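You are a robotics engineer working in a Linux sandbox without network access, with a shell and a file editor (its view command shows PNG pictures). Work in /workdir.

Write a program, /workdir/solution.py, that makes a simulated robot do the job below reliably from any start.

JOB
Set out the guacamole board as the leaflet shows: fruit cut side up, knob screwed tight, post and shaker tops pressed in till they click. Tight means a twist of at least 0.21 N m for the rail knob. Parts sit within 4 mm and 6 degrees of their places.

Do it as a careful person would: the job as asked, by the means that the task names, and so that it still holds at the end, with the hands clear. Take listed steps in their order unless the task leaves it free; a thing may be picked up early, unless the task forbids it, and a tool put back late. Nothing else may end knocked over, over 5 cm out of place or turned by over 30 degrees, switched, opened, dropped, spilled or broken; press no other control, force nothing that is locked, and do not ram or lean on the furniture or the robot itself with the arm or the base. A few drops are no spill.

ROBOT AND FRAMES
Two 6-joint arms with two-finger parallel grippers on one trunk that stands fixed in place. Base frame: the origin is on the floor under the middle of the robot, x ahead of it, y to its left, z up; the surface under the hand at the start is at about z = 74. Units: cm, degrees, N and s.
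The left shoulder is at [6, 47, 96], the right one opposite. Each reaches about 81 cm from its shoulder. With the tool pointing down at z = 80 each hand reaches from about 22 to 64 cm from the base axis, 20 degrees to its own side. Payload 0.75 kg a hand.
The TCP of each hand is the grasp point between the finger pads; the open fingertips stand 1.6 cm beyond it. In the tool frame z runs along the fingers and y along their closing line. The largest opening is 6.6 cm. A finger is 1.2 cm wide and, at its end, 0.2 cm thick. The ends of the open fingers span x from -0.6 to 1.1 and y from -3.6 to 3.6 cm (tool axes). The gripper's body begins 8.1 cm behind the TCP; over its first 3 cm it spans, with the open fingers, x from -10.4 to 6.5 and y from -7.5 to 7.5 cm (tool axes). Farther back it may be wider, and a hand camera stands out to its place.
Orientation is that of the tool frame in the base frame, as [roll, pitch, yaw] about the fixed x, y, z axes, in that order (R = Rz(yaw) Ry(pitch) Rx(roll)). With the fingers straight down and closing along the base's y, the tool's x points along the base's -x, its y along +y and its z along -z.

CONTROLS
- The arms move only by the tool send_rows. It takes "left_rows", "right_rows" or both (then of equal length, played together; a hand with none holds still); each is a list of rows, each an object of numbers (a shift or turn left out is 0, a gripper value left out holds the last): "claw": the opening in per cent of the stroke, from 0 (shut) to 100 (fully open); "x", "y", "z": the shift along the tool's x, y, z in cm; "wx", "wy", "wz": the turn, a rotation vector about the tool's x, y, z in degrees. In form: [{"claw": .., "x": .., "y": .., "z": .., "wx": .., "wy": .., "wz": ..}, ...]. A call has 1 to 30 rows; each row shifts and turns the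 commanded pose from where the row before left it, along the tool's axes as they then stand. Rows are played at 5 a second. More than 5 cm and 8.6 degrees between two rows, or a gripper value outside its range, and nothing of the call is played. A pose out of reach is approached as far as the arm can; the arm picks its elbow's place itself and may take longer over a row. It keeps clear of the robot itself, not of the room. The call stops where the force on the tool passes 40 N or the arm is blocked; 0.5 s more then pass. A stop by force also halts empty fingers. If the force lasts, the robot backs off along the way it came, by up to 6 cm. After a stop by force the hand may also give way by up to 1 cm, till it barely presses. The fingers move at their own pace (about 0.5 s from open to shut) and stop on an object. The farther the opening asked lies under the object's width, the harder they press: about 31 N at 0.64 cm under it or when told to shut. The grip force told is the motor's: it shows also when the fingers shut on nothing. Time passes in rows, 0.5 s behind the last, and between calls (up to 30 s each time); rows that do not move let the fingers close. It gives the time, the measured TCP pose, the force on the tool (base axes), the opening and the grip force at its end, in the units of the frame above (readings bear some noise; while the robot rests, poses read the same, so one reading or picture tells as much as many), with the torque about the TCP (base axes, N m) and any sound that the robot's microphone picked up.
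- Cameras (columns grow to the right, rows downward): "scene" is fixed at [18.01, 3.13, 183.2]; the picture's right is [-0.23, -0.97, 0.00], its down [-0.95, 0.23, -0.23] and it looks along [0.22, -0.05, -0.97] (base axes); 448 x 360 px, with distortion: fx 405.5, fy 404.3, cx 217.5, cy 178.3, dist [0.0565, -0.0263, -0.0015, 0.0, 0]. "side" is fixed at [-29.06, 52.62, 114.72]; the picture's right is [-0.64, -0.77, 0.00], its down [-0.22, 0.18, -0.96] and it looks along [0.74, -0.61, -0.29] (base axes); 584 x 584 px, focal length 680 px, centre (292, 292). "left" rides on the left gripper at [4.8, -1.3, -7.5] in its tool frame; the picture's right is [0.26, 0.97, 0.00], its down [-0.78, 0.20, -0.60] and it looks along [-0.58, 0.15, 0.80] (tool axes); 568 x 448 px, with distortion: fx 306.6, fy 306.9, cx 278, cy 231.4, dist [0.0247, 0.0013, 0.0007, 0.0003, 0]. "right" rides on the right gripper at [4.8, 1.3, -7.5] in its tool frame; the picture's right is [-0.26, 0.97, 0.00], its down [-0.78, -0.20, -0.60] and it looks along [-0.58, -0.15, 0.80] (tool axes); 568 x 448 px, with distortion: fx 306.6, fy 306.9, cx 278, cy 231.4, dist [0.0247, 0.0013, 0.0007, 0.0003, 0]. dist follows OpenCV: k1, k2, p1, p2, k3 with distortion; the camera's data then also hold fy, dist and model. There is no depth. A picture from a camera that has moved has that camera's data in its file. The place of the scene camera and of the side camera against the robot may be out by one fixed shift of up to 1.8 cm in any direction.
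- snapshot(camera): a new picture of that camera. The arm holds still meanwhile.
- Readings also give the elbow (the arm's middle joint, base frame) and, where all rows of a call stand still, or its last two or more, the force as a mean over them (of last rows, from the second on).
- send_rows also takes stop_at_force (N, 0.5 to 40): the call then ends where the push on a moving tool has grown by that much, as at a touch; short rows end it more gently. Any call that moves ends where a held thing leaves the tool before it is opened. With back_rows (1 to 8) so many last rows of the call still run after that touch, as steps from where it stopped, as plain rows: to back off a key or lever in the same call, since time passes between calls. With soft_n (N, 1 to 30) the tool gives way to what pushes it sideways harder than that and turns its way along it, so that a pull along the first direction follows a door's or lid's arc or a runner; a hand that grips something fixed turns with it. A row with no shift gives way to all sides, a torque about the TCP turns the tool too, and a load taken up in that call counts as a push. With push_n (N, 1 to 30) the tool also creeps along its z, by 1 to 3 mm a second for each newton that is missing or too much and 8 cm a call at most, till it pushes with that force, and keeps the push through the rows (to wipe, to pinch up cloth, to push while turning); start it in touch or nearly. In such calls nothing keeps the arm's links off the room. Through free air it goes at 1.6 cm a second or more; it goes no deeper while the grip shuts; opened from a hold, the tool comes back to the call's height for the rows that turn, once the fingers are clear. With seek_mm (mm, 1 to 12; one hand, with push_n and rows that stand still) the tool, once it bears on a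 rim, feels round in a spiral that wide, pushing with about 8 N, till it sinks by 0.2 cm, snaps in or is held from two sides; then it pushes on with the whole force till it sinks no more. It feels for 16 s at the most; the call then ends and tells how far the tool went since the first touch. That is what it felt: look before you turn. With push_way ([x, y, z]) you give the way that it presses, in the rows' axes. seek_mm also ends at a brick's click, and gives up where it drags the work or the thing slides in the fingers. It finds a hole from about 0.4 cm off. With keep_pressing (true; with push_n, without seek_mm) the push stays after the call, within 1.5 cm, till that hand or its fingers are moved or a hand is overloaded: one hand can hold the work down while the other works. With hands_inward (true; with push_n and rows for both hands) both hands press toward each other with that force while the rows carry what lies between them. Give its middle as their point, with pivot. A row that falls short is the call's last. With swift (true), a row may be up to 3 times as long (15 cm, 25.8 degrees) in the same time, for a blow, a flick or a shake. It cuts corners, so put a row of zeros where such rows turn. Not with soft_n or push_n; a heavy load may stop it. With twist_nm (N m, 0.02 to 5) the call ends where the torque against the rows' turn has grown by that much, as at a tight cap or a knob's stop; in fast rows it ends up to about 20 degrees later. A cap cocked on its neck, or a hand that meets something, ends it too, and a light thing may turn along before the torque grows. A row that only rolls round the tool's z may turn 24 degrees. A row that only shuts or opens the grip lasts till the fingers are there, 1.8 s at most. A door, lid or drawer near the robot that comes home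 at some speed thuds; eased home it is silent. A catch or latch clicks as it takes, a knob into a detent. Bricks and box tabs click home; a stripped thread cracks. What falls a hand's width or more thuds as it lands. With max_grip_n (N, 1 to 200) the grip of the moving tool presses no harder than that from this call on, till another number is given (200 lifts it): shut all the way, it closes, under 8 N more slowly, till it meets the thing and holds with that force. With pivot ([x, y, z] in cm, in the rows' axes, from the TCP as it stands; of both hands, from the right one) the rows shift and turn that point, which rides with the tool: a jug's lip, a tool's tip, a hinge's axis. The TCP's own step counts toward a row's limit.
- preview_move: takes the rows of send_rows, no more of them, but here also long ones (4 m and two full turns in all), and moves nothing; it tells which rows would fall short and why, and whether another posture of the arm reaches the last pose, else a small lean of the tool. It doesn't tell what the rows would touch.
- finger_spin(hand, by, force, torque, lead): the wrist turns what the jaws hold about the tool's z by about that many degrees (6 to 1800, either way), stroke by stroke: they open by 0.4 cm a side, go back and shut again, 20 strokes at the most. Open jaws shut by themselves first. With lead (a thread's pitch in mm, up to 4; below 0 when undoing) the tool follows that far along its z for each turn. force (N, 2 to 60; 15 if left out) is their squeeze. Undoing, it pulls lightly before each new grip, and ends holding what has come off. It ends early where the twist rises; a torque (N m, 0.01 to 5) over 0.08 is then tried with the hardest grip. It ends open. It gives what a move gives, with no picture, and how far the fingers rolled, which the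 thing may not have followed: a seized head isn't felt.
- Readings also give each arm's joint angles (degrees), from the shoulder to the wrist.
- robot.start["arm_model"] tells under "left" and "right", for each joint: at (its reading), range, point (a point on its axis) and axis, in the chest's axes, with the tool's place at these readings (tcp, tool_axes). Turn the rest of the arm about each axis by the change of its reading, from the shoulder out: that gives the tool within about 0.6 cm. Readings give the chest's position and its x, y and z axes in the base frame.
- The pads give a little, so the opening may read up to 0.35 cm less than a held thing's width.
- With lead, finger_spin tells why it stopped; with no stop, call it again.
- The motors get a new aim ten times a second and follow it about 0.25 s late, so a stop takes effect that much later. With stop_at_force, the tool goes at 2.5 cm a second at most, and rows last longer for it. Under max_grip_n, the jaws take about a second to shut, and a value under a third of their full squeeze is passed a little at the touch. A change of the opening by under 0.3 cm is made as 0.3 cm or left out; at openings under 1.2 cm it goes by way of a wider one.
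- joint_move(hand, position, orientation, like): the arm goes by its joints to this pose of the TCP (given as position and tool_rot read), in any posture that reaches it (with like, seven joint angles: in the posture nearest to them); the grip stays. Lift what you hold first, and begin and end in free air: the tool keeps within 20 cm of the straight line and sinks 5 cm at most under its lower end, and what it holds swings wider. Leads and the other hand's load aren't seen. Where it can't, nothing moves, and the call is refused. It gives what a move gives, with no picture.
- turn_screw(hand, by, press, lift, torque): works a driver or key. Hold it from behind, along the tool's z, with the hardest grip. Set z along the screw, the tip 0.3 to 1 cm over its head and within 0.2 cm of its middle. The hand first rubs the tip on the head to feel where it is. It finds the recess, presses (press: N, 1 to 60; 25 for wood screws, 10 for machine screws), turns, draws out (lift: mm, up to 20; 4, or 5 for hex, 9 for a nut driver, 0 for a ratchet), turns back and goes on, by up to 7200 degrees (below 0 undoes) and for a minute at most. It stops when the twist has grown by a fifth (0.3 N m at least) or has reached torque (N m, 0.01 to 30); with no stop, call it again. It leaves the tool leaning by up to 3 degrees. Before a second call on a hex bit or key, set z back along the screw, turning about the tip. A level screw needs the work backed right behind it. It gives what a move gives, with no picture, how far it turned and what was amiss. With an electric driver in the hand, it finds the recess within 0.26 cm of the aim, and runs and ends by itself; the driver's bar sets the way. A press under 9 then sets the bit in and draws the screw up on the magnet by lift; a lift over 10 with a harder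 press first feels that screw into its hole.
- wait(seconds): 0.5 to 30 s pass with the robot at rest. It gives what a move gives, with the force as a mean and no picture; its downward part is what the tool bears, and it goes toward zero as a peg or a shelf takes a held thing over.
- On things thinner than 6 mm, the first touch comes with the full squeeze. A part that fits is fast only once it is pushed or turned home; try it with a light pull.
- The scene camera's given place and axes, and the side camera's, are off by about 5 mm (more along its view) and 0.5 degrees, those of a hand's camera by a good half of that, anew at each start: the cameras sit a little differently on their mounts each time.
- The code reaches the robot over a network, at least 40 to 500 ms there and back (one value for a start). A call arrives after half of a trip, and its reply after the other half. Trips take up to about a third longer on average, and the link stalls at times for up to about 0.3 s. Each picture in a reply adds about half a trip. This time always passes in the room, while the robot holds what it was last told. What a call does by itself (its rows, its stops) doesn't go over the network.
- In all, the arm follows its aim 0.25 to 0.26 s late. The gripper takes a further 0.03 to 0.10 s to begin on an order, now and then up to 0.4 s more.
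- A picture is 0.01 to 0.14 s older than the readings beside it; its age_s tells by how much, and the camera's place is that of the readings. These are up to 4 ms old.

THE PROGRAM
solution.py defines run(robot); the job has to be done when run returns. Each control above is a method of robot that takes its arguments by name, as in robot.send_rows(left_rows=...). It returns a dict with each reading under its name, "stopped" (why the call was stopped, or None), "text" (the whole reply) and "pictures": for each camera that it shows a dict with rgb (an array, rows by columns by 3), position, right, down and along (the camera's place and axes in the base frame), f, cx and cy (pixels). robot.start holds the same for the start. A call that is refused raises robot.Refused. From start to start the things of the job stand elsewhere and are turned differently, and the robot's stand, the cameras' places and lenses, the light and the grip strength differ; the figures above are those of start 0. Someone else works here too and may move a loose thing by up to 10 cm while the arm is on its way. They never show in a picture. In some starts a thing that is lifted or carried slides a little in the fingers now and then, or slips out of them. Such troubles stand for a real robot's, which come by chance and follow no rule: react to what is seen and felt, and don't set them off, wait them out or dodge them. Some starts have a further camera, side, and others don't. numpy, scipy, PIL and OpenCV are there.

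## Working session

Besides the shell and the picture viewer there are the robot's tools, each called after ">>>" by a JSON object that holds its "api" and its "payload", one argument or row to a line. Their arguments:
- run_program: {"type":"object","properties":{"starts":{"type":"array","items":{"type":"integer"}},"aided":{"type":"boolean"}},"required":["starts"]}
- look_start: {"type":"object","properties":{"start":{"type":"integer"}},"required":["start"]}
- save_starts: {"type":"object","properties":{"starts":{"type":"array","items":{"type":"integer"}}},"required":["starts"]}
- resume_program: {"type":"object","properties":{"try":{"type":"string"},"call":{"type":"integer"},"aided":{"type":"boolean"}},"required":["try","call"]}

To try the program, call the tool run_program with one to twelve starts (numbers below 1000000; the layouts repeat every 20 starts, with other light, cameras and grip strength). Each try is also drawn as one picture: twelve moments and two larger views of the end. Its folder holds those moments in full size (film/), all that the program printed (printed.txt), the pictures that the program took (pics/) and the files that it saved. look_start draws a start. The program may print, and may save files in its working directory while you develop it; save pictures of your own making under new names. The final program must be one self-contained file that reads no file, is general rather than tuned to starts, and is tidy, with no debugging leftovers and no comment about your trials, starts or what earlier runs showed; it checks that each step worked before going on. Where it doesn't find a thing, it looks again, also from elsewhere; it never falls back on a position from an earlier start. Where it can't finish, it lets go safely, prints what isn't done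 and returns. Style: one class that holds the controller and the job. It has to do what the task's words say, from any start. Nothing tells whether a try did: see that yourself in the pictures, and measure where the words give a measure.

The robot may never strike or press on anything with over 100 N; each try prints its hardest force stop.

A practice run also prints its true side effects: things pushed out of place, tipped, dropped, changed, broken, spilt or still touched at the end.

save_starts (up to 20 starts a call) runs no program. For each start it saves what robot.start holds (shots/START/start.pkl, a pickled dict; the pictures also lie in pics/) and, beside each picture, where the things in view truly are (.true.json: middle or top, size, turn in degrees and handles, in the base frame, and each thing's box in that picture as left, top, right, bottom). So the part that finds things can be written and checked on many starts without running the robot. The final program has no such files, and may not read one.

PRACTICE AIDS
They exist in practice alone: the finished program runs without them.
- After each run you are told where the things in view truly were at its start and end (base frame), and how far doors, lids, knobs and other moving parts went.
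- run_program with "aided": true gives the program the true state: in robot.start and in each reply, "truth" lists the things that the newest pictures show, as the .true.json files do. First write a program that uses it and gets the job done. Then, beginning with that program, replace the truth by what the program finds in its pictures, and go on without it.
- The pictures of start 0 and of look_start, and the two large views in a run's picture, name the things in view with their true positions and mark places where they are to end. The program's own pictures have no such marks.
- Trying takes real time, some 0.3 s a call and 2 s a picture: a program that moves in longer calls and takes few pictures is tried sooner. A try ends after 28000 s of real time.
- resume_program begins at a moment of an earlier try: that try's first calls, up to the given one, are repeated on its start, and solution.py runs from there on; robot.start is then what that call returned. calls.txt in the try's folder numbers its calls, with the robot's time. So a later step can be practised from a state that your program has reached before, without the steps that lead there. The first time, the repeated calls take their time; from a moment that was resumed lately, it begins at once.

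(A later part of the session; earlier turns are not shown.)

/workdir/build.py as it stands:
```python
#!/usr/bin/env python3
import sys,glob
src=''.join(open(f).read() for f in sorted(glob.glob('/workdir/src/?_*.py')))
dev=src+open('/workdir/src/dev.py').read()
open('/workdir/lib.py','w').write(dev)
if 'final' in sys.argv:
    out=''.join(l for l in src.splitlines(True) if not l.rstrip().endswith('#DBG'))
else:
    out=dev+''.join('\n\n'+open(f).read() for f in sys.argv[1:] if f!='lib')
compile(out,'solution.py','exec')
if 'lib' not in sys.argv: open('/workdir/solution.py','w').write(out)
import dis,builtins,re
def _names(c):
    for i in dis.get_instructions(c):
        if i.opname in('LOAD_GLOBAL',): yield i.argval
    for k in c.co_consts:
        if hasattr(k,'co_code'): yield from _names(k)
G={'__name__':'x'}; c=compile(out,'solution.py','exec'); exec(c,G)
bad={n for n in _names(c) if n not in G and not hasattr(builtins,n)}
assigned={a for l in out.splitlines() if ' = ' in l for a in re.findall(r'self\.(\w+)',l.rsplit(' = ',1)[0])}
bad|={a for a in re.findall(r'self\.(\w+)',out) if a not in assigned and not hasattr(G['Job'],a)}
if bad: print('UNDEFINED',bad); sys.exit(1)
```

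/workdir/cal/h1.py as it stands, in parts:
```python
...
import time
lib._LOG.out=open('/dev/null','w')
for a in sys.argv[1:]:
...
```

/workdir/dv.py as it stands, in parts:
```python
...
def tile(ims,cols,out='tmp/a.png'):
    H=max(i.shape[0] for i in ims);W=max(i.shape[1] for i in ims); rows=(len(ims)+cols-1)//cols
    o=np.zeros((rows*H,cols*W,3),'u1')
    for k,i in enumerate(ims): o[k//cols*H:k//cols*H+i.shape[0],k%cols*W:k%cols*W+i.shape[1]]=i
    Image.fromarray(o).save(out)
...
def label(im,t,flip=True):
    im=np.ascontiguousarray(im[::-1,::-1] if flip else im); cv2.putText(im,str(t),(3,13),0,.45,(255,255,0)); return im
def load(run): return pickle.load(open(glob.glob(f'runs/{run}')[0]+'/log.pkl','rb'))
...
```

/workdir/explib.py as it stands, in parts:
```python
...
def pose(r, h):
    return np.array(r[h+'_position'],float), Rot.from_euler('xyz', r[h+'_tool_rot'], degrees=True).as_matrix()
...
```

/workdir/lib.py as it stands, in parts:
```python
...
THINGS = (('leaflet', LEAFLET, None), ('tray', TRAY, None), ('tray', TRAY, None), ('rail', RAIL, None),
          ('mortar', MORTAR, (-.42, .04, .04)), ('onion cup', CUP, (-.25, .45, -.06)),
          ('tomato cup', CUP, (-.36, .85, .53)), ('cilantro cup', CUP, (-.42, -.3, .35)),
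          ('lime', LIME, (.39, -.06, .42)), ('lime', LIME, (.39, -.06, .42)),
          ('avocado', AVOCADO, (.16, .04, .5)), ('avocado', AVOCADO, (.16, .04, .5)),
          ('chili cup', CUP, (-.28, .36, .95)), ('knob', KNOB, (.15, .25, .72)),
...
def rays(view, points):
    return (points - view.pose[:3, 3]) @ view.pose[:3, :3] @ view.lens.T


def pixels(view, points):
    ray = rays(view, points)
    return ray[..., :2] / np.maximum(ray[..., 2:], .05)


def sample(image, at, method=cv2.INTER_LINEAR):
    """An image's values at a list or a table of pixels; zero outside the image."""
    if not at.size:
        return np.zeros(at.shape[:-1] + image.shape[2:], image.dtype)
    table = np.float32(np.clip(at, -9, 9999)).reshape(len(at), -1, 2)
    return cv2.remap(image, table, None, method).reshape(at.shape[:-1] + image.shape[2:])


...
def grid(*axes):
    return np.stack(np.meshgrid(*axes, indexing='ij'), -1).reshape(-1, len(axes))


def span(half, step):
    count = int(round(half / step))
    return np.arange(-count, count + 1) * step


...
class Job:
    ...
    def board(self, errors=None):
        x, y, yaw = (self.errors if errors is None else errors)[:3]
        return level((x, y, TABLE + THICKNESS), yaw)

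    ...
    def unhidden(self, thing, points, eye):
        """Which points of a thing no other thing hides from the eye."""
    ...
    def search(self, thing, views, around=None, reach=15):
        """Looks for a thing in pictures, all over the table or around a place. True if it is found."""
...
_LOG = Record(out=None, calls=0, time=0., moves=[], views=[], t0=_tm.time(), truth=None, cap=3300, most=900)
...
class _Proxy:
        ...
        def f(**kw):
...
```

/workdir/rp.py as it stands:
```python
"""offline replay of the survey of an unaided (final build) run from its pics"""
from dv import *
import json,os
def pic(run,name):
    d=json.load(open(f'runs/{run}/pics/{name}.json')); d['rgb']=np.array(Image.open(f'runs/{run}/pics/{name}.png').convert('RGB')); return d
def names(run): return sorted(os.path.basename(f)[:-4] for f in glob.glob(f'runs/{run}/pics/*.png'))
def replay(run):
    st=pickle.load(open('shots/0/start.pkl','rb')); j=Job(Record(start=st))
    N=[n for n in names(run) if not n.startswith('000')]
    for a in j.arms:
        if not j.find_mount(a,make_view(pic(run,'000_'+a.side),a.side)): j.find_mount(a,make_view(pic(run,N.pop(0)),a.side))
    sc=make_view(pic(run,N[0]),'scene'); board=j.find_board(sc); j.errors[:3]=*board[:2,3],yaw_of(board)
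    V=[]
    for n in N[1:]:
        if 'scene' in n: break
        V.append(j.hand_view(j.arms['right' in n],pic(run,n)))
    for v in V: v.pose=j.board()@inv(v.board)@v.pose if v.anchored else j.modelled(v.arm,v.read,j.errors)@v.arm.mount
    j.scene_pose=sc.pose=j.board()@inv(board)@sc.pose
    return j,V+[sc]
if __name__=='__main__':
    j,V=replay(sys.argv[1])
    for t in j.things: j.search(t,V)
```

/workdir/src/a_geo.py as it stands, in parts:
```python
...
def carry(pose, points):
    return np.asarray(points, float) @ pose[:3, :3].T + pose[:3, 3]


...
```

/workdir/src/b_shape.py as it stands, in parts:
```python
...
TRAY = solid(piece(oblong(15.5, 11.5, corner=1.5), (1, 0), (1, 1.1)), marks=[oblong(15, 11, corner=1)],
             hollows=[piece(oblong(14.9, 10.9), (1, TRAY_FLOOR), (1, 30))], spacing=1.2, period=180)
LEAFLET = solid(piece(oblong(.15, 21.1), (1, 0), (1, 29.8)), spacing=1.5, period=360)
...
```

```bash
cd /workdir && ./build.py lib && cat > cal/c9.py <<'EOF'
from rp import *
lib._LOG.out=open('/dev/null','w')
lib.trace_view=lambda *a:None
def cols(j,t,v,P):
    P=P[j.unhidden(t,P,v.pose[:3,3])]; P=P[rays(v,P)[:,2]>3] if len(P) else P
    at=pixels(v,P); at=at[sample(v.free,at,0)>0]; return sample(v.colour,at)
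for run in sys.argv[1:]:
    if os.path.exists(f'cal/col_{run}.pkl'): continue
    j,V=replay(run)
    M={}
    for k,t in enumerate(j.things):
        j.search(t,V); M[k]=(t.name,t.pose,[(f.merit,f.like,f.quality) for f in j.last[:3]])
    D=[]
    for v in V:
        d={'cam':v.arm.side if v.near else 'scene'}
        d['all']=v.colour[::8,::8][v.free[::8,::8]>0]
        d['board']=cols(j,None,v,carry(j.board(),grid(span(10,1),span(17,1),[.05])))
        for k,t in enumerate(j.things):
            if t.pose is None or (v.near and norm(v.pose[:3,3]-t.pose[:3,3])>50 and t.paint): continue
            P=grid([-.2],span(20,2),np.arange(1,29,2)) if t.shape is LEAFLET else grid(span(14,2),span(10,2),[.55]) if t.shape is TRAY else t.shape.core
            d[k]=cols(j,t,v,carry(t.pose,P))
        D.append(d)
    pickle.dump((M,D,j.board()),open(f'cal/col_{run}.pkl','wb'))
    print(run,' '.join(f"{n[:3]}{m[0][0]:.2f}/{m[0][1]:.2f}" if m else n+'NONE' for n,p,m in list(M.values())[4:]).replace('0.','.'),flush=True)
EOF
R=$(ls runs | grep -E '^02[23]_'); echo $R | tr ' ' '\n' | timeout 570 xargs -P2 -n1 ./py cal/c9.py
```

```text
022_start141 mor.76/.76 oni.78/.60 tom.79/.78 cil.81/.76 lim.85/.75 lim.85/.85 avo.82/.73 avo.79/.80 chi.85/.53 kno.82/.82 pes.87/.89 pep.76/.70 sal.75/.67 sha.78/.72 sha.78/.68 pos.60/.63
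022_start144 mor.75/.67 oni.84/.55 tom.78/.63 cil.83/.71 lim.83/.83 lim.82/.67 avo.83/.77 avo.82/.68 chi.84/.61 kno.80/.64 pes.86/.87 pep.73/.69 sal.78/.68 sha.80/.78 sha.79/.73 pos.59/.62
022_start143 mor.79/.88 oni.81/.66 tom.84/.75 cil.82/.74 lim.83/.89 lim.82/.68 avo.84/.77 avo.82/.70 chi.82/.60 kno.80/.65 pes.81/.88 pep.66/.69 sal.70/.69 sha.71/.71 sha.69/.69 pos.53/.61
022_start145 mor.82/.81 oni.78/.70 tom.85/.73 cil.80/.68 lim.85/.90 lim.82/.91 avo.82/.75 avo.81/.65 chi.87/.61 kno.84/.72 pes.86/.90 pep.71/.68 sal.77/.68 sha.78/.76 sha.71/.65 pos.63/.67
022_start146 mor.75/.81 oni.68/.57 tom.82/.72 cil.82/.69 lim.82/.86 lim.80/.87 avo.85/.73 avo.82/.69 chi.83/.56 kno.79/.65 pes.80/.82 pep.67/.60 sal.74/.68 sha.80/.64 sha.75/.73 pos.55/.64
022_start150 mor.77/.81 oni.73/.71 tom.78/.71 cil.79/.72 lim.78/.68 lim.82/.80 avo.81/.74 avo.81/.77 chi.81/.56 kno.83/.50 pes.85/.86 pep.67/.66 sal.73/.66 sha.74/.66 sha.74/.79 pos.55/.56
022_start151 mor.71/.86 oni.74/.41 tom.83/.76 cil.82/.68 lim.85/.74 lim.81/.69 avo.86/.69 avo.86/.74 chi.86/.48 kno.83/.64 pes.87/.70 pep.74/.51 sal.77/.58 sha.82/.64 sha.78/.61 pos.62/.71
022_start152 mor.79/.85 oni.80/.61 tom.84/.76 cil.82/.68 lim.87/.86 lim.83/.87 avo.83/.75 avo.80/.78 chi.85/.61 kno.83/.44 pes.85/.90 pep.75/.70 sal.75/.69 sha.81/.76 sha.77/.70 pos.56/.48
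022_start154 mor.80/.87 oni.78/.57 tom.82/.78 cil.82/.65 lim.84/.89 lim.83/.82 avo.87/.64 avo.84/.74 chi.78/.78 kno.82/.61 pes.83/.73 pep.69/.53 sal.73/.58 sha.78/.53 sha.72/.53 pos.61/.68
022_start155 mor.82/.78 oni.79/.43 tom.85/.76 cil.86/.59 lim.86/.84 lim.83/.85 avo.87/.61 avo.85/.71 chi.87/.49 kno.81/.63 pes.82/.67 pep.76/.63 sal.77/.65 sha.79/.58 sha.72/.52 pos.62/.67
022_start157 mor.81/.78 oni.85/.52 tom.82/.68 cil.84/.68 lim.86/.83 lim.86/.85 avo.84/.73 avo.81/.78 chi.84/.71 kno.81/.72 pes.87/.89 pep.74/.62 sal.80/.71 sha.82/.65 sha.80/.77 pos.60/.67
022_start158 mor.79/.78 oni.75/.52 tom.83/.76 cil.84/.66 lim.80/.66 lim.75/.91 avo.82/.66 avo.81/.75 chi.77/.72 kno.80/.62 pes.63/.81 pep.65/.55 sal.71/.63 sha.70/.63 sha.68/.65 pos.61/.68
023_start200 mor.77/.79 oni.76/.55 tom.85/.74 cil.81/.78 lim.85/.90 lim.82/.88 avo.84/.74 avo.80/.80 chi.82/.79 kno.87/.71 pes.85/.90 pep.70/.67 sal.75/.68 sha.77/.72 sha.74/.70 pos.67/.61
023_start201 mor.79/.74 oni.79/.50 tom.83/.79 cil.87/.70 lim.86/.83 lim.83/.91 avo.85/.80 avo.82/.72 chi.88/.47 kno.82/.68 pes.89/.85 pep.78/.59 sal.79/.68 sha.82/.74 sha.80/.69 pos.59/.55
023_start202 mor.76/.80 oni.74/.55 tom.77/.71 cil.77/.74 lim.85/.81 lim.79/.91 avo.82/.72 avo.80/.75 chi.87/.47 kno.78/.57 pes.82/.82 pep.71/.63 sal.73/.61 sha.76/.68 sha.74/.65 pos.57/.69
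023_start205 mor.81/.82 oni.40/.21 tom.84/.72 cil.83/.76 lim.88/.53 lim.84/.53 avo.84/.73 avo.84/.66 chi.86/.40 kno.83/.69 pes.59/.27 pep.58/.50 sal.49/.26 sha.52/.27 sha.65/.73 pos.65/.67
```

```bash
cd /workdir && cat > pv.py <<'EOF'
from rp import *
c,s=int(sys.argv[1]),float(sys.argv[2]); ims=[]
for a in sys.argv[3:]:
    r,n=a.split(':'); r=r.replace('.','_start'); n=[x for x in names(r) if int(x[:x.index('_')])>=int(n)][0]
    ims.append(label(cv2.resize(pic(r,n)['rgb'],None,fx=s,fy=s,interpolation=cv2.INTER_AREA),r[-3:]+' '+n,'scene' not in n))
tile(ims,c)
EOF
./py pv.py 3 .7 023.205:8 023.205:13 023.205:16 023.205:27 023.205:32 023.206:16
```

```text
(no output)
```

View /workdir/tmp/a.png

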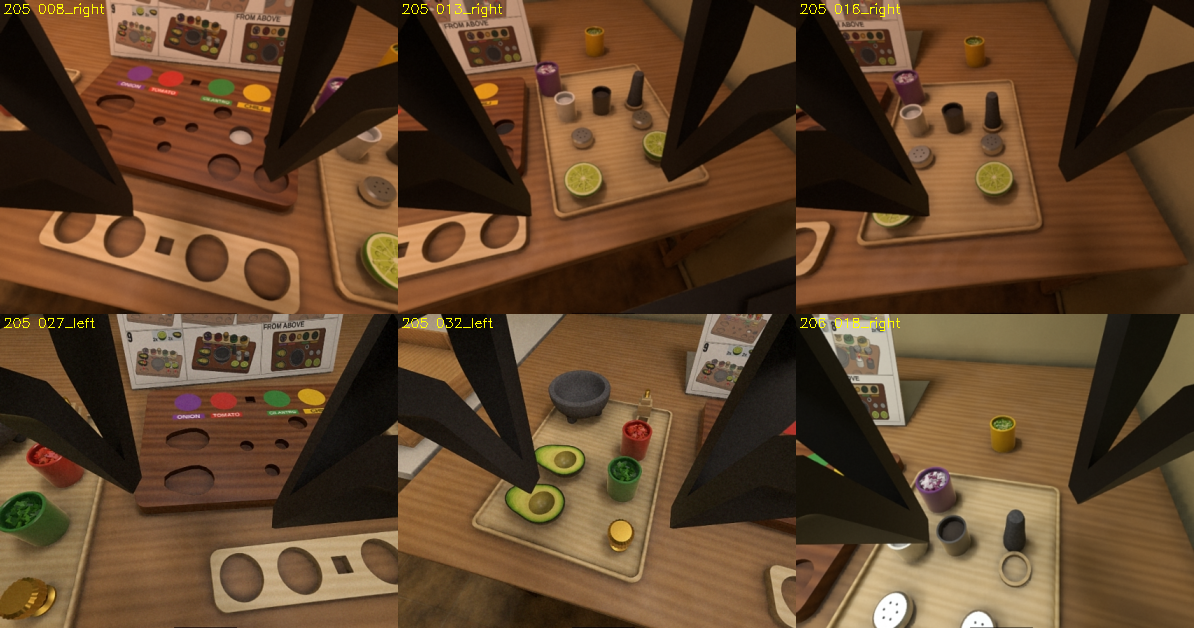

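```bash
cd /workdir && R=$(ls runs | grep -E '^02[23]_'); echo $R | tr ' ' '\n' | timeout 570 xargs -P2 -n1 ./py cal/c9.py
cat > cal/c10.py <<'EOF'
import pickle,glob,numpy as np
np.set_printoptions(suppress=True,precision=2,linewidth=200)
from lib import THINGS
for f in sorted(glob.glob('cal/col_*.pkl')):
    M,D,B=pickle.load(open(f,'rb'))
    for cam in ('right','left','scene'):
        ds=[d for d in D if d['cam']==cam]
        cat=lambda k,ds=ds:np.vstack([d[k] for d in ds if k in d]+[np.zeros((0,3))])
        leaf=cat(0); paper=leaf[leaf[:,0]>np.percentile(leaf[:,0],70)]
        grey=cat(4) if cam=='left' else cat(14)
        print(f[-7:-4],cam[0],'board',np.median(cat('board',ds[:1]),0)[1:],'paper',np.median(paper,0)[1:],'tray',np.median(np.vstack([cat(1),cat(2)]),0)[1:],'all',np.median(cat('all'),0)[1:],'grey',np.median(grey,0))
EOF
./py cal/c10.py | sed 's/0\././g'
```

```text
023_start206 mor.76/.79 oni.77/.57 tom.85/.74 cil.84/.63 lim.85/.90 lim.80/.78 avo.84/.67 avo.83/.74 chi.87/.54 kno.79/.78 pes.81/.88 pep.71/.67 sal.76/.68 sha.81/.62 sha.78/.66 pos.56/.62
023_start207 mor.80/.84 oni.76/.66 tom.82/.76 cil.83/.81 lim.84/.83 lim.84/.85 avo.85/.75 avo.82/.76 chi.87/.71 kno.80/.73 pes.86/.87 pep.75/.63 sal.79/.69 sha.80/.68 sha.76/.63 pos.62/.72
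023_start203 mor.79/.85 oni.83/.61 tom.81/.73 cil.79/.75 lim.85/.89 lim.84/.74 avo.82/.72 avo.81/.80 chi.85/.56 kno.82/.68 pes.85/.81 pep.73/.57 sal.77/.66 sha.75/.66 sha.73/.62 pos.54/.63
023_start208 mor.81/.80 oni.75/.50 tom.84/.80 cil.84/.63 lim.84/.73 lim.84/.87 avo.83/.68 avo.81/.77 chi.82/.62 kno.83/.70 pes.85/.86 pep.73/.69 sal.77/.64 sha.82/.72 sha.79/.72 pos.63/.59
023_start209 mor.71/.76 oni.77/.51 tom.82/.82 cil.77/.67 lim.87/.85 lim.83/.79 avo.81/.67 avo.80/.79 chi.81/.51 kno.78/.68 pes.85/.78 pep.71/.75 sal.72/.67 sha.78/.68 sha.74/.81 pos.55/.57
023_start213 mor.80/.73 oni.80/.58 tom.86/.69 cil.81/.65 lim.82/.89 lim.82/.89 avo.84/.68 avo.83/.76 chi.81/.69 kno.85/.66 pes.83/.91 pep.71/.68 sal.74/.70 sha.81/.95 sha.80/.73 pos.64/.51
023_start216 mor.76/.84 oni.82/.59 tom.78/.71 cil.73/.71 lim.84/.86 lim.84/.89 avo.84/.78 avo.82/.74 chi.78/.80 kno.83/.65 pes.81/.87 pep.69/.58 sal.68/.54 sha.74/.68 sha.69/.62 pos.58/.62
023_start219 mor.77/.82 oni.78/.56 tom.76/.67 cil.80/.73 lim.88/.74 lim.84/.87 avo.82/.67 avo.80/.72 chi.88/.60 kno.79/.68 pes.84/.86 pep.78/.57 sal.80/.70 sha.80/.59 sha.80/.69 pos.54/.43
141 r board [.43 .44] paper [.   .06] tray [.12 .3 ] all [.2  .33] grey [-.65  .02  .07]
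141 l board [.46 .45] paper [.04 .09] tray [.16 .32] all [.27 .36] grey [-.52  .01  .04]
141 s board [.26 .19] paper [.04 .08] tray [.17 .32] all [.19 .3 ] grey [-.47  .06  .09]
143 r board [.43 .42] paper [.01 .05] tray [.13 .28] all [.22 .32] grey [-.67  .03  .07]
143 l board [.5  .48] paper [.08 .1 ] tray [.2  .34] all [.32 .4 ] grey [-.44  .04  .03]
143 s board [.3  .23] paper [.04 .08] tray [.17 .32] all [.19 .31] grey [-.46  .06  .1 ]
144 r board [.41 .41] paper [-.    .06] tray [.12 .29] all [.23 .35] grey [-.6   .02  .09]
144 l board [.49 .48] paper [.08 .13] tray [.21 .37] all [.33 .43] grey [-.57  .14  .2 ]
144 s board [.26 .23] paper [.04 .11] tray [.17 .35] all [.16 .34] grey [-.45  .05  .13]
145 r board [.47 .43] paper [.05 .06] tray [.17 .29] all [.27 .33] grey [-.64  .06  .07]
145 l board [.52 .46] paper [.09 .08] tray [.21 .32] all [.33 .38] grey [-.48  .07  .03]
145 s board [.32 .24] paper [.03 .05] tray [.15 .29] all [.17 .29] grey [-.47  .05  .08]
146 r board [.51 .46] paper [.08 .08] tray [.2  .31] all [.31 .37] grey [-.73  .11  .11]
146 l board [.46 .43] paper [.02 .05] tray [.14 .28] all [.26 .34] grey [-.46 -.    .  ]
146 s board [.35 .28] paper [.03 .07] tray [.18 .3 ] all [.18 .32] grey [-.48  .1   .13]
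150 r board [.42 .42] paper [-.    .04] tray [.12 .27] all [.21 .32] grey [-.62  .01  .05]
150 l board [.46 .44] paper [.02 .05] tray [.15 .29] all [.26 .36] grey [-.45  .    .01]
150 s board [.29 .22] paper [.03 .05] tray [.16 .29] all [.15 .29] grey [-.32  .08  .12]
151 r board [.5  .52] paper [.07 .13] tray [.19 .36] all [.29 .41] grey [-.7   .11  .19]
151 l board [.54 .53] paper [.11 .15] tray [.21 .35] all [.33 .42] grey [-.43  .07  .06]
151 s board [.27 .23] paper [.07 .12] tray [.19 .35] all [.21 .35] grey [-.43  .08  .14]
152 r board [.44 .42] paper [.01 .04] tray [.14 .26] all [.25 .33] grey [-.64  .03  .05]
152 l board [.48 .44] paper [.04 .06] tray [.17 .29] all [.29 .37] grey [-.41  .02 -.  ]
152 s board [.22 .14] paper [.02 .04] tray [.15 .26] all [.16 .28] grey [-.39  .06  .06]
154 r board [.53 .5 ] paper [.1  .13] tray [.22 .36] all [.32 .41] grey [-.64  .13  .17]
154 l board [.5  .48] paper [.07 .11] tray [.2  .35] all [.32 .42] grey [-.41  .04  .04]
154 s board [.38 .31] paper [.07 .1 ] tray [.19 .32] all [.19 .33] grey [-.39  .09  .13]
155 r board [.54 .51] paper [.1  .13] tray [.23 .37] all [.33 .41] grey [-.74  .13  .16]
155 l board [.53 .51] paper [.1  .13] tray [.22 .36] all [.34 .42] grey [-.44  .06  .06]
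155 s board [.25 .2 ] paper [.03 .08] tray [.16 .31] all [.16 .31] grey [-.34  .04  .08]
157 r board [.49 .46] paper [.06 .08] tray [.19 .32] all [.29 .36] grey [-.6   .08  .09]
157 l board [.45 .43] paper [.02 .04] tray [.15 .28] all [.24 .32] grey [-.44 -.01 -.02]
157 s board [.3  .21] paper [.07 .08] tray [.19 .31] all [.24 .32] grey [-.36  .09  .1 ]
158 r board [.53 .48] paper [.1 .1] tray [.22 .34] all [.29 .37] grey [-.61  .12  .13]
158 l board [.54 .49] paper [.11 .12] tray [.23 .36] all [.35 .42] grey [-.43  .08  .06]
158 s board [.3  .22] paper [.06 .07] tray [.18 .3 ] all [.23 .32] grey [-.42  .09  .1 ]
200 r board [.46 .46] paper [.03 .07] tray [.15 .31] all [.27 .36] grey [-.62  .04  .09]
200 l board [.44 .43] paper [.02 .05] tray [.14 .28] all [.26 .34] grey [-.51  .    .01]
200 s board [.25 .16] paper [.04 .05] tray [.16 .28] all [.19 .27] grey [-.49  .06  .05]
201 r board [.47 .5 ] paper [.04 .11] tray [.16 .34] all [.24 .39] grey [-.63  .06  .13]
201 l board [.49 .49] paper [.06 .11] tray [.18 .34] all [.29 .4 ] grey [-.49  .04  .07]
201 s board [.27 .23] paper [.05 .09] tray [.18 .33] all [.21 .32] grey [-.45  .07  .12]
202 r board [.51 .49] paper [.08 .11] tray [.2  .34] all [.3  .39] grey [-.58  .1   .14]
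202 l board [.46 .44] paper [.05 .08] tray [.17 .32] all [.3  .38] grey [-.56  .08  .1 ]
202 s board [.27 .21] paper [.05 .1 ] tray [.18 .34] all [.23 .35] grey [-.36  .09  .13]
203 r board [.52 .47] paper [.09 .1 ] tray [.22 .34] all [.3  .37] grey [-.68  .12  .13]
203 l board [.47 .45] paper [.05 .08] tray [.17 .31] all [.29 .37] grey [-.42  .02  .01]
203 s board [.23 .17] paper [.03 .07] tray [.15 .3 ] all [.16 .3 ] grey [-.45  .05  .09]
205 r board [.71 .63] paper [.28 .24] tray [.41 .48] all [.51 .52] grey [-.67  .31  .27]
205 l board [.51 .46] paper [.09 .09] tray [.22 .35] all [.34 .4 ] grey [-.47  .08  .05]
205 s board [.28 .2 ] paper [.05 .08] tray [.18 .31] all [.21 .31] grey [-.5   .06  .08]
206 r board [.47 .46] paper [.04 .08] tray [.16 .31] all [.27 .36] grey [-.71  .05  .09]
206 l board [.52 .48] paper [.07 .09] tray [.2  .32] all [.3  .38] grey [-.47  .05  .03]
206 s board [.33 .27] paper [.02 .05] tray [.14 .27] all [.14 .28] grey [-.44  .05  .07]
207 r board [.46 .42] paper [.03 .04] tray [.16 .28] all [.26 .32] grey [-.66  .05  .06]
207 l board [.44 .45] paper [.01 .06] tray [.13 .29] all [.26 .37] grey [-.41 -.02 -.01]
207 s board [.35 .27] paper [.1  .12] tray [.22 .35] all [.3  .36] grey [-.48  .12  .14]
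208 r board [.45 .44] paper [.02 .06] tray [.14 .29] all [.24 .34] grey [-.67  .05  .09]
208 l board [.48 .44] paper [.06 .07] tray [.18 .3 ] all [.31 .37] grey [-.42  .03  .01]
208 s board [.2  .13] paper [-.    .03] tray [.11 .25] all [.14 .24] grey [-.42 -.    .02]
209 r board [.42 .39] paper [-.01  .02] tray [.12 .26] all [.21 .29] grey [-.81 -.01  .06]
209 l board [.47 .44] paper [.04 .06] tray [.17 .3 ] all [.27 .35] grey [-.42  .02  .02]
209 s board [.25 .16] paper [.01 .02] tray [.13 .25] all [.15 .24] grey [-.41  .03  .04]
213 r board [.47 .45] paper [.03 .05] tray [.16 .29] all [.26 .34] grey [-.56  .04  .05]
213 l board [.43 .41] paper [.   .03] tray [.12 .26] all [.24 .33] grey [-.45 -.03 -.04]
213 s board [.28 .21] paper [.05 .07] tray [.17 .3 ] all [.21 .29] grey [-.5   .08  .1 ]
216 r board [.5  .48] paper [.08 .1 ] tray [.21 .34] all [.31 .38] grey [-.66  .1   .11]
216 l board [.45 .45] paper [.03 .07] tray [.15 .31] all [.26 .36] grey [-.43  .    .  ]
216 s board [.3  .23] paper [.02 .06] tray [.15 .3 ] all [.17 .28] grey [-.5   .05  .09]
219 r board [.5  .48] paper [.05 .08] tray [.18 .32] all [.29 .38] grey [-.66  .07  .1 ]
219 l board [.49 .47] paper [.05 .07] tray [.17 .3 ] all [.28 .37] grey [-.44  .03  .02]
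219 s board [.44 .35] paper [.12 .13] tray [.25 .36] all [.32 .4 ] grey [-.49  .14  .15]
```

>>> {"api": "save_starts", "payload": {
  "starts": [300,301,302,303,304,305,306,307,308,309,310,311,312,313,314,315,316,317,318,319]
}}

```text
shots/300: start.pkl, pics/000_scene.true.json, pics/000_right.true.json, pics/000_left.true.json, pics/000_side.true.json
shots/301: start.pkl, pics/000_scene.true.json, pics/000_right.true.json, pics/000_left.true.json, pics/000_side.true.json
shots/302: start.pkl, pics/000_scene.true.json, pics/000_right.true.json, pics/000_left.true.json, pics/000_side.true.json
shots/303: start.pkl, pics/000_scene.true.json, pics/000_right.true.json, pics/000_left.true.json, pics/000_side.true.json
shots/304: start.pkl, pics/000_scene.true.json, pics/000_right.true.json, pics/000_left.true.json, pics/000_side.true.json
shots/305: start.pkl, pics/000_scene.true.json, pics/000_right.true.json, pics/000_left.true.json, pics/000_side.true.json
shots/306: start.pkl, pics/000_scene.true.json, pics/000_right.true.json, pics/000_left.true.json, pics/000_side.true.json
shots/307: start.pkl, pics/000_scene.true.json, pics/000_right.true.json, pics/000_left.true.json, pics/000_side.true.json
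shots/308: start.pkl, pics/000_scene.true.json, pics/000_right.true.json, pics/000_left.true.json, pics/000_side.true.json
shots/309: start.pkl, pics/000_scene.true.json, pics/000_right.true.json, pics/000_left.true.json, pics/000_side.true.json
shots/310: start.pkl, pics/000_scene.true.json, pics/000_right.true.json, pics/000_left.true.json, pics/000_side.true.json
shots/311: start.pkl, pics/000_scene.true.json, pics/000_right.true.json, pics/000_left.true.json, pics/000_side.true.json
shots/312: start.pkl, pics/000_scene.true.json, pics/000_right.true.json, pics/000_left.true.json, pics/000_side.true.json
shots/313: start.pkl, pics/000_scene.true.json, pics/000_right.true.json, pics/000_left.true.json, pics/000_side.true.json
shots/314: start.pkl, pics/000_scene.true.json, pics/000_right.true.json, pics/000_left.true.json, pics/000_side.true.json
shots/315: start.pkl, pics/000_scene.true.json, pics/000_right.true.json, pics/000_left.true.json, pics/000_side.true.json
shots/316: start.pkl, pics/000_scene.true.json, pics/000_right.true.json, pics/000_left.true.json, pics/000_side.true.json
shots/317: start.pkl, pics/000_scene.true.json, pics/000_right.true.json, pics/000_left.true.json, pics/000_side.true.json
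shots/318: start.pkl, pics/000_scene.true.json, pics/000_right.true.json, pics/000_left.true.json, pics/000_side.true.json
shots/319: start.pkl, pics/000_scene.true.json, pics/000_right.true.json, pics/000_left.true.json, pics/000_side.true.json
```

```bash
cd /workdir; ls shots | wc -l; df -h . | tail -1; du -sh shots/300 runs
```

```text
40
/dev/vda        252G   11G   71G  14% /
4.5M	shots/300
7.5G	runs
```

>>> {"api": "save_starts", "payload": {
  "starts": [320,321,322,323,324,325,326,327,328,329,330,331,332,333,334,335,336,337,338,339]
}}

```text
shots/320: start.pkl, pics/000_scene.true.json, pics/000_right.true.json, pics/000_left.true.json, pics/000_side.true.json
shots/321: start.pkl, pics/000_scene.true.json, pics/000_right.true.json, pics/000_left.true.json, pics/000_side.true.json
shots/322: start.pkl, pics/000_scene.true.json, pics/000_right.true.json, pics/000_left.true.json, pics/000_side.true.json
shots/323: start.pkl, pics/000_scene.true.json, pics/000_right.true.json, pics/000_left.true.json, pics/000_side.true.json
shots/324: start.pkl, pics/000_scene.true.json, pics/000_right.true.json, pics/000_left.true.json, pics/000_side.true.json
shots/325: start.pkl, pics/000_scene.true.json, pics/000_right.true.json, pics/000_left.true.json, pics/000_side.true.json
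shots/326: start.pkl, pics/000_scene.true.json, pics/000_right.true.json, pics/000_left.true.json, pics/000_side.true.json
shots/327: start.pkl, pics/000_scene.true.json, pics/000_right.true.json, pics/000_left.true.json, pics/000_side.true.json
shots/328: start.pkl, pics/000_scene.true.json, pics/000_right.true.json, pics/000_left.true.json, pics/000_side.true.json
shots/329: start.pkl, pics/000_scene.true.json, pics/000_right.true.json, pics/000_left.true.json, pics/000_side.true.json
shots/330: start.pkl, pics/000_scene.true.json, pics/000_right.true.json, pics/000_left.true.json, pics/000_side.true.json
shots/331: start.pkl, pics/000_scene.true.json, pics/000_right.true.json, pics/000_left.true.json, pics/000_side.true.json
shots/332: start.pkl, pics/000_scene.true.json, pics/000_right.true.json, pics/000_left.true.json, pics/000_side.true.json
shots/333: start.pkl, pics/000_scene.true.json, pics/000_right.true.json, pics/000_left.true.json, pics/000_side.true.json
shots/334: start.pkl, pics/000_scene.true.json, pics/000_right.true.json, pics/000_left.true.json, pics/000_side.true.json
shots/335: start.pkl, pics/000_scene.true.json, pics/000_right.true.json, pics/000_left.true.json, pics/000_side.true.json
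shots/336: start.pkl, pics/000_scene.true.json, pics/000_right.true.json, pics/000_left.true.json, pics/000_side.true.json
shots/337: start.pkl, pics/000_scene.true.json, pics/000_right.true.json, pics/000_left.true.json, pics/000_side.true.json
shots/338: start.pkl, pics/000_scene.true.json, pics/000_right.true.json, pics/000_left.true.json, pics/000_side.true.json
shots/339: start.pkl, pics/000_scene.true.json, pics/000_right.true.json, pics/000_left.true.json, pics/000_side.true.json
```

>>> {"api": "save_starts", "payload": {
  "starts": [340,341,342,343,344,345,346,347,348,349,350,351,352,353,354,355,356,357,358,359]
}}

```text
shots/340: start.pkl, pics/000_scene.true.json, pics/000_right.true.json, pics/000_left.true.json, pics/000_side.true.json
shots/341: start.pkl, pics/000_scene.true.json, pics/000_right.true.json, pics/000_left.true.json, pics/000_side.true.json
shots/342: start.pkl, pics/000_scene.true.json, pics/000_right.true.json, pics/000_left.true.json, pics/000_side.true.json
shots/343: start.pkl, pics/000_scene.true.json, pics/000_right.true.json, pics/000_left.true.json, pics/000_side.true.json
shots/344: start.pkl, pics/000_scene.true.json, pics/000_right.true.json, pics/000_left.true.json, pics/000_side.true.json
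shots/345: start.pkl, pics/000_scene.true.json, pics/000_right.true.json, pics/000_left.true.json, pics/000_side.true.json
shots/346: start.pkl, pics/000_scene.true.json, pics/000_right.true.json, pics/000_left.true.json, pics/000_side.true.json
shots/347: start.pkl, pics/000_scene.true.json, pics/000_right.true.json, pics/000_left.true.json, pics/000_side.true.json
shots/348: start.pkl, pics/000_scene.true.json, pics/000_right.true.json, pics/000_left.true.json, pics/000_side.true.json
shots/349: start.pkl, pics/000_scene.true.json, pics/000_right.true.json, pics/000_left.true.json, pics/000_side.true.json
shots/350: start.pkl, pics/000_scene.true.json, pics/000_right.true.json, pics/000_left.true.json, pics/000_side.true.json
shots/351: start.pkl, pics/000_scene.true.json, pics/000_right.true.json, pics/000_left.true.json, pics/000_side.true.json
shots/352: start.pkl, pics/000_scene.true.json, pics/000_right.true.json, pics/000_left.true.json, pics/000_side.true.json
shots/353: start.pkl, pics/000_scene.true.json, pics/000_right.true.json, pics/000_left.true.json, pics/000_side.true.json
shots/354: start.pkl, pics/000_scene.true.json, pics/000_right.true.json, pics/000_left.true.json, pics/000_side.true.json
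shots/355: start.pkl, pics/000_scene.true.json, pics/000_right.true.json, pics/000_left.true.json, pics/000_side.true.json
shots/356: start.pkl, pics/000_scene.true.json, pics/000_right.true.json, pics/000_left.true.json, pics/000_side.true.json
shots/357: start.pkl, pics/000_scene.true.json, pics/000_right.true.json, pics/000_left.true.json, pics/000_side.true.json
shots/358: start.pkl, pics/000_scene.true.json, pics/000_right.true.json, pics/000_left.true.json, pics/000_side.true.json
shots/359: start.pkl, pics/000_scene.true.json, pics/000_right.true.json, pics/000_left.true.json, pics/000_side.true.json
```

>>> {"api": "save_starts", "payload": {
  "starts": [360,361,362,363,364,365,366,367,368,369,370,371,372,373,374,375,376,377,378,379]
}}

```text
shots/360: start.pkl, pics/000_scene.true.json, pics/000_right.true.json, pics/000_left.true.json, pics/000_side.true.json
shots/361: start.pkl, pics/000_scene.true.json, pics/000_right.true.json, pics/000_left.true.json, pics/000_side.true.json
shots/362: start.pkl, pics/000_scene.true.json, pics/000_right.true.json, pics/000_left.true.json, pics/000_side.true.json
shots/363: start.pkl, pics/000_scene.true.json, pics/000_right.true.json, pics/000_left.true.json, pics/000_side.true.json
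shots/364: start.pkl, pics/000_scene.true.json, pics/000_right.true.json, pics/000_left.true.json, pics/000_side.true.json
shots/365: start.pkl, pics/000_scene.true.json, pics/000_right.true.json, pics/000_left.true.json, pics/000_side.true.json
shots/366: start.pkl, pics/000_scene.true.json, pics/000_right.true.json, pics/000_left.true.json, pics/000_side.true.json
shots/367: start.pkl, pics/000_scene.true.json, pics/000_right.true.json, pics/000_left.true.json, pics/000_side.true.json
shots/368: start.pkl, pics/000_scene.true.json, pics/000_right.true.json, pics/000_left.true.json, pics/000_side.true.json
shots/369: start.pkl, pics/000_scene.true.json, pics/000_right.true.json, pics/000_left.true.json, pics/000_side.true.json
shots/370: start.pkl, pics/000_scene.true.json, pics/000_right.true.json, pics/000_left.true.json, pics/000_side.true.json
shots/371: start.pkl, pics/000_scene.true.json, pics/000_right.true.json, pics/000_left.true.json, pics/000_side.true.json
shots/372: start.pkl, pics/000_scene.true.json, pics/000_right.true.json, pics/000_left.true.json, pics/000_side.true.json
shots/373: start.pkl, pics/000_scene.true.json, pics/000_right.true.json, pics/000_left.true.json, pics/000_side.true.json
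shots/374: start.pkl, pics/000_scene.true.json, pics/000_right.true.json, pics/000_left.true.json, pics/000_side.true.json
shots/375: start.pkl, pics/000_scene.true.json, pics/000_right.true.json, pics/000_left.true.json, pics/000_side.true.json
shots/376: start.pkl, pics/000_scene.true.json, pics/000_right.true.json, pics/000_left.true.json, pics/000_side.true.json
shots/377: start.pkl, pics/000_scene.true.json, pics/000_right.true.json, pics/000_left.true.json, pics/000_side.true.json
shots/378: start.pkl, pics/000_scene.true.json, pics/000_right.true.json, pics/000_left.true.json, pics/000_side.true.json
shots/379: start.pkl, pics/000_scene.true.json, pics/000_right.true.json, pics/000_left.true.json, pics/000_side.true.json
```

>>> {"api": "save_starts", "payload": {
  "starts": [380,381,382,383,384,385,386,387,388,389,390,391,392,393,394,395,396,397,398,399]
}}

```text
shots/380: start.pkl, pics/000_scene.true.json, pics/000_right.true.json, pics/000_left.true.json, pics/000_side.true.json
shots/381: start.pkl, pics/000_scene.true.json, pics/000_right.true.json, pics/000_left.true.json, pics/000_side.true.json
shots/382: start.pkl, pics/000_scene.true.json, pics/000_right.true.json, pics/000_left.true.json, pics/000_side.true.json
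shots/383: start.pkl, pics/000_scene.true.json, pics/000_right.true.json, pics/000_left.true.json, pics/000_side.true.json
shots/384: start.pkl, pics/000_scene.true.json, pics/000_right.true.json, pics/000_left.true.json, pics/000_side.true.json
shots/385: start.pkl, pics/000_scene.true.json, pics/000_right.true.json, pics/000_left.true.json, pics/000_side.true.json
shots/386: start.pkl, pics/000_scene.true.json, pics/000_right.true.json, pics/000_left.true.json, pics/000_side.true.json
shots/387: start.pkl, pics/000_scene.true.json, pics/000_right.true.json, pics/000_left.true.json, pics/000_side.true.json
shots/388: start.pkl, pics/000_scene.true.json, pics/000_right.true.json, pics/000_left.true.json, pics/000_side.true.json
shots/389: start.pkl, pics/000_scene.true.json, pics/000_right.true.json, pics/000_left.true.json, pics/000_side.true.json
shots/390: start.pkl, pics/000_scene.true.json, pics/000_right.true.json, pics/000_left.true.json, pics/000_side.true.json
shots/391: start.pkl, pics/000_scene.true.json, pics/000_right.true.json, pics/000_left.true.json, pics/000_side.true.json
shots/392: start.pkl, pics/000_scene.true.json, pics/000_right.true.json, pics/000_left.true.json, pics/000_side.true.json
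shots/393: start.pkl, pics/000_scene.true.json, pics/000_right.true.json, pics/000_left.true.json, pics/000_side.true.json
shots/394: start.pkl, pics/000_scene.true.json, pics/000_right.true.json, pics/000_left.true.json, pics/000_side.true.json
shots/395: start.pkl, pics/000_scene.true.json, pics/000_right.true.json, pics/000_left.true.json, pics/000_side.true.json
shots/396: start.pkl, pics/000_scene.true.json, pics/000_right.true.json, pics/000_left.true.json, pics/000_side.true.json
shots/397: start.pkl, pics/000_scene.true.json, pics/000_right.true.json, pics/000_left.true.json, pics/000_side.true.json
shots/398: start.pkl, pics/000_scene.true.json, pics/000_right.true.json, pics/000_left.true.json, pics/000_side.true.json
shots/399: start.pkl, pics/000_scene.true.json, pics/000_right.true.json, pics/000_left.true.json, pics/000_side.true.json
```

```bash
cd /workdir && cat > cal/cam.py <<'EOF'
import glob,cv2,numpy as np,re,sys
F=sorted(glob.glob('shots/*/pics/000_*.png')+glob.glob('runs/02[0-3]*/pics/000_*.png'))
R={}
for f in F:
    k=int(re.search(r'(\d+)/pics',f)[1]); cam=f.split('_')[-1][:-4]
    if cam=='side' or (k,cam) in R: continue
    im=cv2.imread(f)[...,::-1].astype('f4'); g=im.mean(2)
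    b=cv2.GaussianBlur(im,(0,0),1); L=np.log(b+12); l=L.mean(2); m=l>np.percentile(l,55)
    h1=np.median(1.2*(L[...,0]-L[...,1])[m]); h2=np.median((.4*(L[...,0]+L[...,1])-.8*L[...,2])[m])
    lap=cv2.filter2D(g,-1,np.array([[1,-2,1],[-2,4,-2],[1,-2,1]],'f4'))/6
    noise=np.median(abs(lap[m]))*1.48/g[m].mean()*100
    gr=lambda s:np.hypot(*np.gradient(cv2.GaussianBlur(g,(0,0),s)))
    sharp=np.percentile(gr(.7),99.7)/np.percentile(gr(2.5),99.7)
    R[k,cam]=[np.percentile(g,65),(im.max(2)>250).mean()*100,h1,h2,noise,sharp]
for cam in ('left','right','scene'):
    K=[k for k,c in R if c==cam]; A=np.array([R[k,cam] for k in K]); print(cam,len(K))
    for i,n in enumerate(['bright','clip%','h1','h2','noise','sharp']):
        o=np.argsort(A[:,i]); f=lambda idx:' '.join(f'{K[x]}:{A[x,i]:.2f}' for x in idx)
        print('  ',n,'med %.2f'%np.median(A[:,i]),'| low',f(o[:5]),'| high',f(o[-5:]))
EOF
python cal/cam.py
```

```text
left 164
   bright med 106.33 | low 128:81.67 318:87.00 376:87.33 332:88.00 363:88.00 | high 327:132.00 113:134.00 121:134.33 109:135.00 316:139.00
   clip% med 0.00 | low 105:0.00 106:0.00 107:0.00 116:0.00 120:0.00 | high 113:2.78 316:3.50 320:3.72 109:5.08 326:5.58
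   h1 med 0.21 | low 396:0.11 361:0.12 359:0.13 303:0.14 377:0.14 | high 2:0.30 8:0.30 348:0.31 342:0.33 347:0.33
   h2 med 0.32 | low 357:0.21 397:0.23 17:0.23 337:0.23 396:0.24 | high 8:0.38 144:0.38 7:0.39 116:0.40 375:0.40
   noise med 0.50 | low 372:0.21 345:0.23 116:0.26 359:0.26 310:0.28 | high 9:0.94 145:1.02 319:1.02 328:1.05 205:1.15
   sharp med 2.44 | low 376:1.98 321:1.98 346:1.99 349:2.01 372:2.03 | high 399:2.85 334:2.85 347:2.87 340:2.91 102:2.93
right 164
   bright med 100.50 | low 12:72.33 337:73.00 203:76.00 334:78.00 360:81.67 | high 380:127.33 320:132.67 309:133.33 325:138.67 375:145.67
   clip% med 0.00 | low 103:0.00 109:0.00 124:0.00 128:0.00 120:0.00 | high 306:3.64 309:3.87 320:3.87 325:6.63 375:7.83
   h1 med 0.18 | low 301:0.08 322:0.09 130:0.11 330:0.11 365:0.11 | high 306:0.28 17:0.29 7:0.29 15:0.31 205:0.41
   h2 med 0.32 | low 322:0.24 348:0.24 365:0.25 209:0.25 301:0.26 | high 397:0.38 135:0.39 306:0.39 15:0.40 205:0.47
   noise med 0.51 | low 102:0.23 336:0.23 375:0.24 330:0.25 154:0.26 | high 364:0.95 14:0.95 385:1.00 124:1.05 365:1.08
   sharp med 2.36 | low 339:1.74 330:1.81 216:1.91 113:1.94 10:1.96 | high 13:2.81 309:2.81 374:2.83 361:2.91 16:2.91
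scene 164
   bright med 105.67 | low 392:80.33 353:83.33 373:85.33 318:85.67 316:87.67 | high 146:132.33 113:134.67 310:138.00 309:145.67 334:158.33
   clip% med 0.01 | low 105:0.00 108:0.00 120:0.00 135:0.00 143:0.00 | high 307:3.43 146:3.64 310:4.73 309:4.77 334:12.00
   h1 med 0.20 | low 388:0.09 372:0.09 14:0.11 113:0.11 352:0.11 | high 344:0.30 0:0.30 370:0.31 323:0.33 16:0.35
   h2 med 0.31 | low 379:0.23 358:0.23 106:0.24 113:0.25 346:0.25 | high 392:0.38 387:0.38 300:0.38 219:0.38 344:0.39
   noise med 0.89 | low 113:0.31 109:0.36 311:0.38 202:0.39 12:0.44 | high 155:1.51 329:1.55 13:1.62 384:1.65 107:1.73
   sharp med 2.98 | low 316:2.34 324:2.46 392:2.49 373:2.52 311:2.53 | high 103:3.40 3:3.40 343:3.40 9:3.44 13:3.47
```

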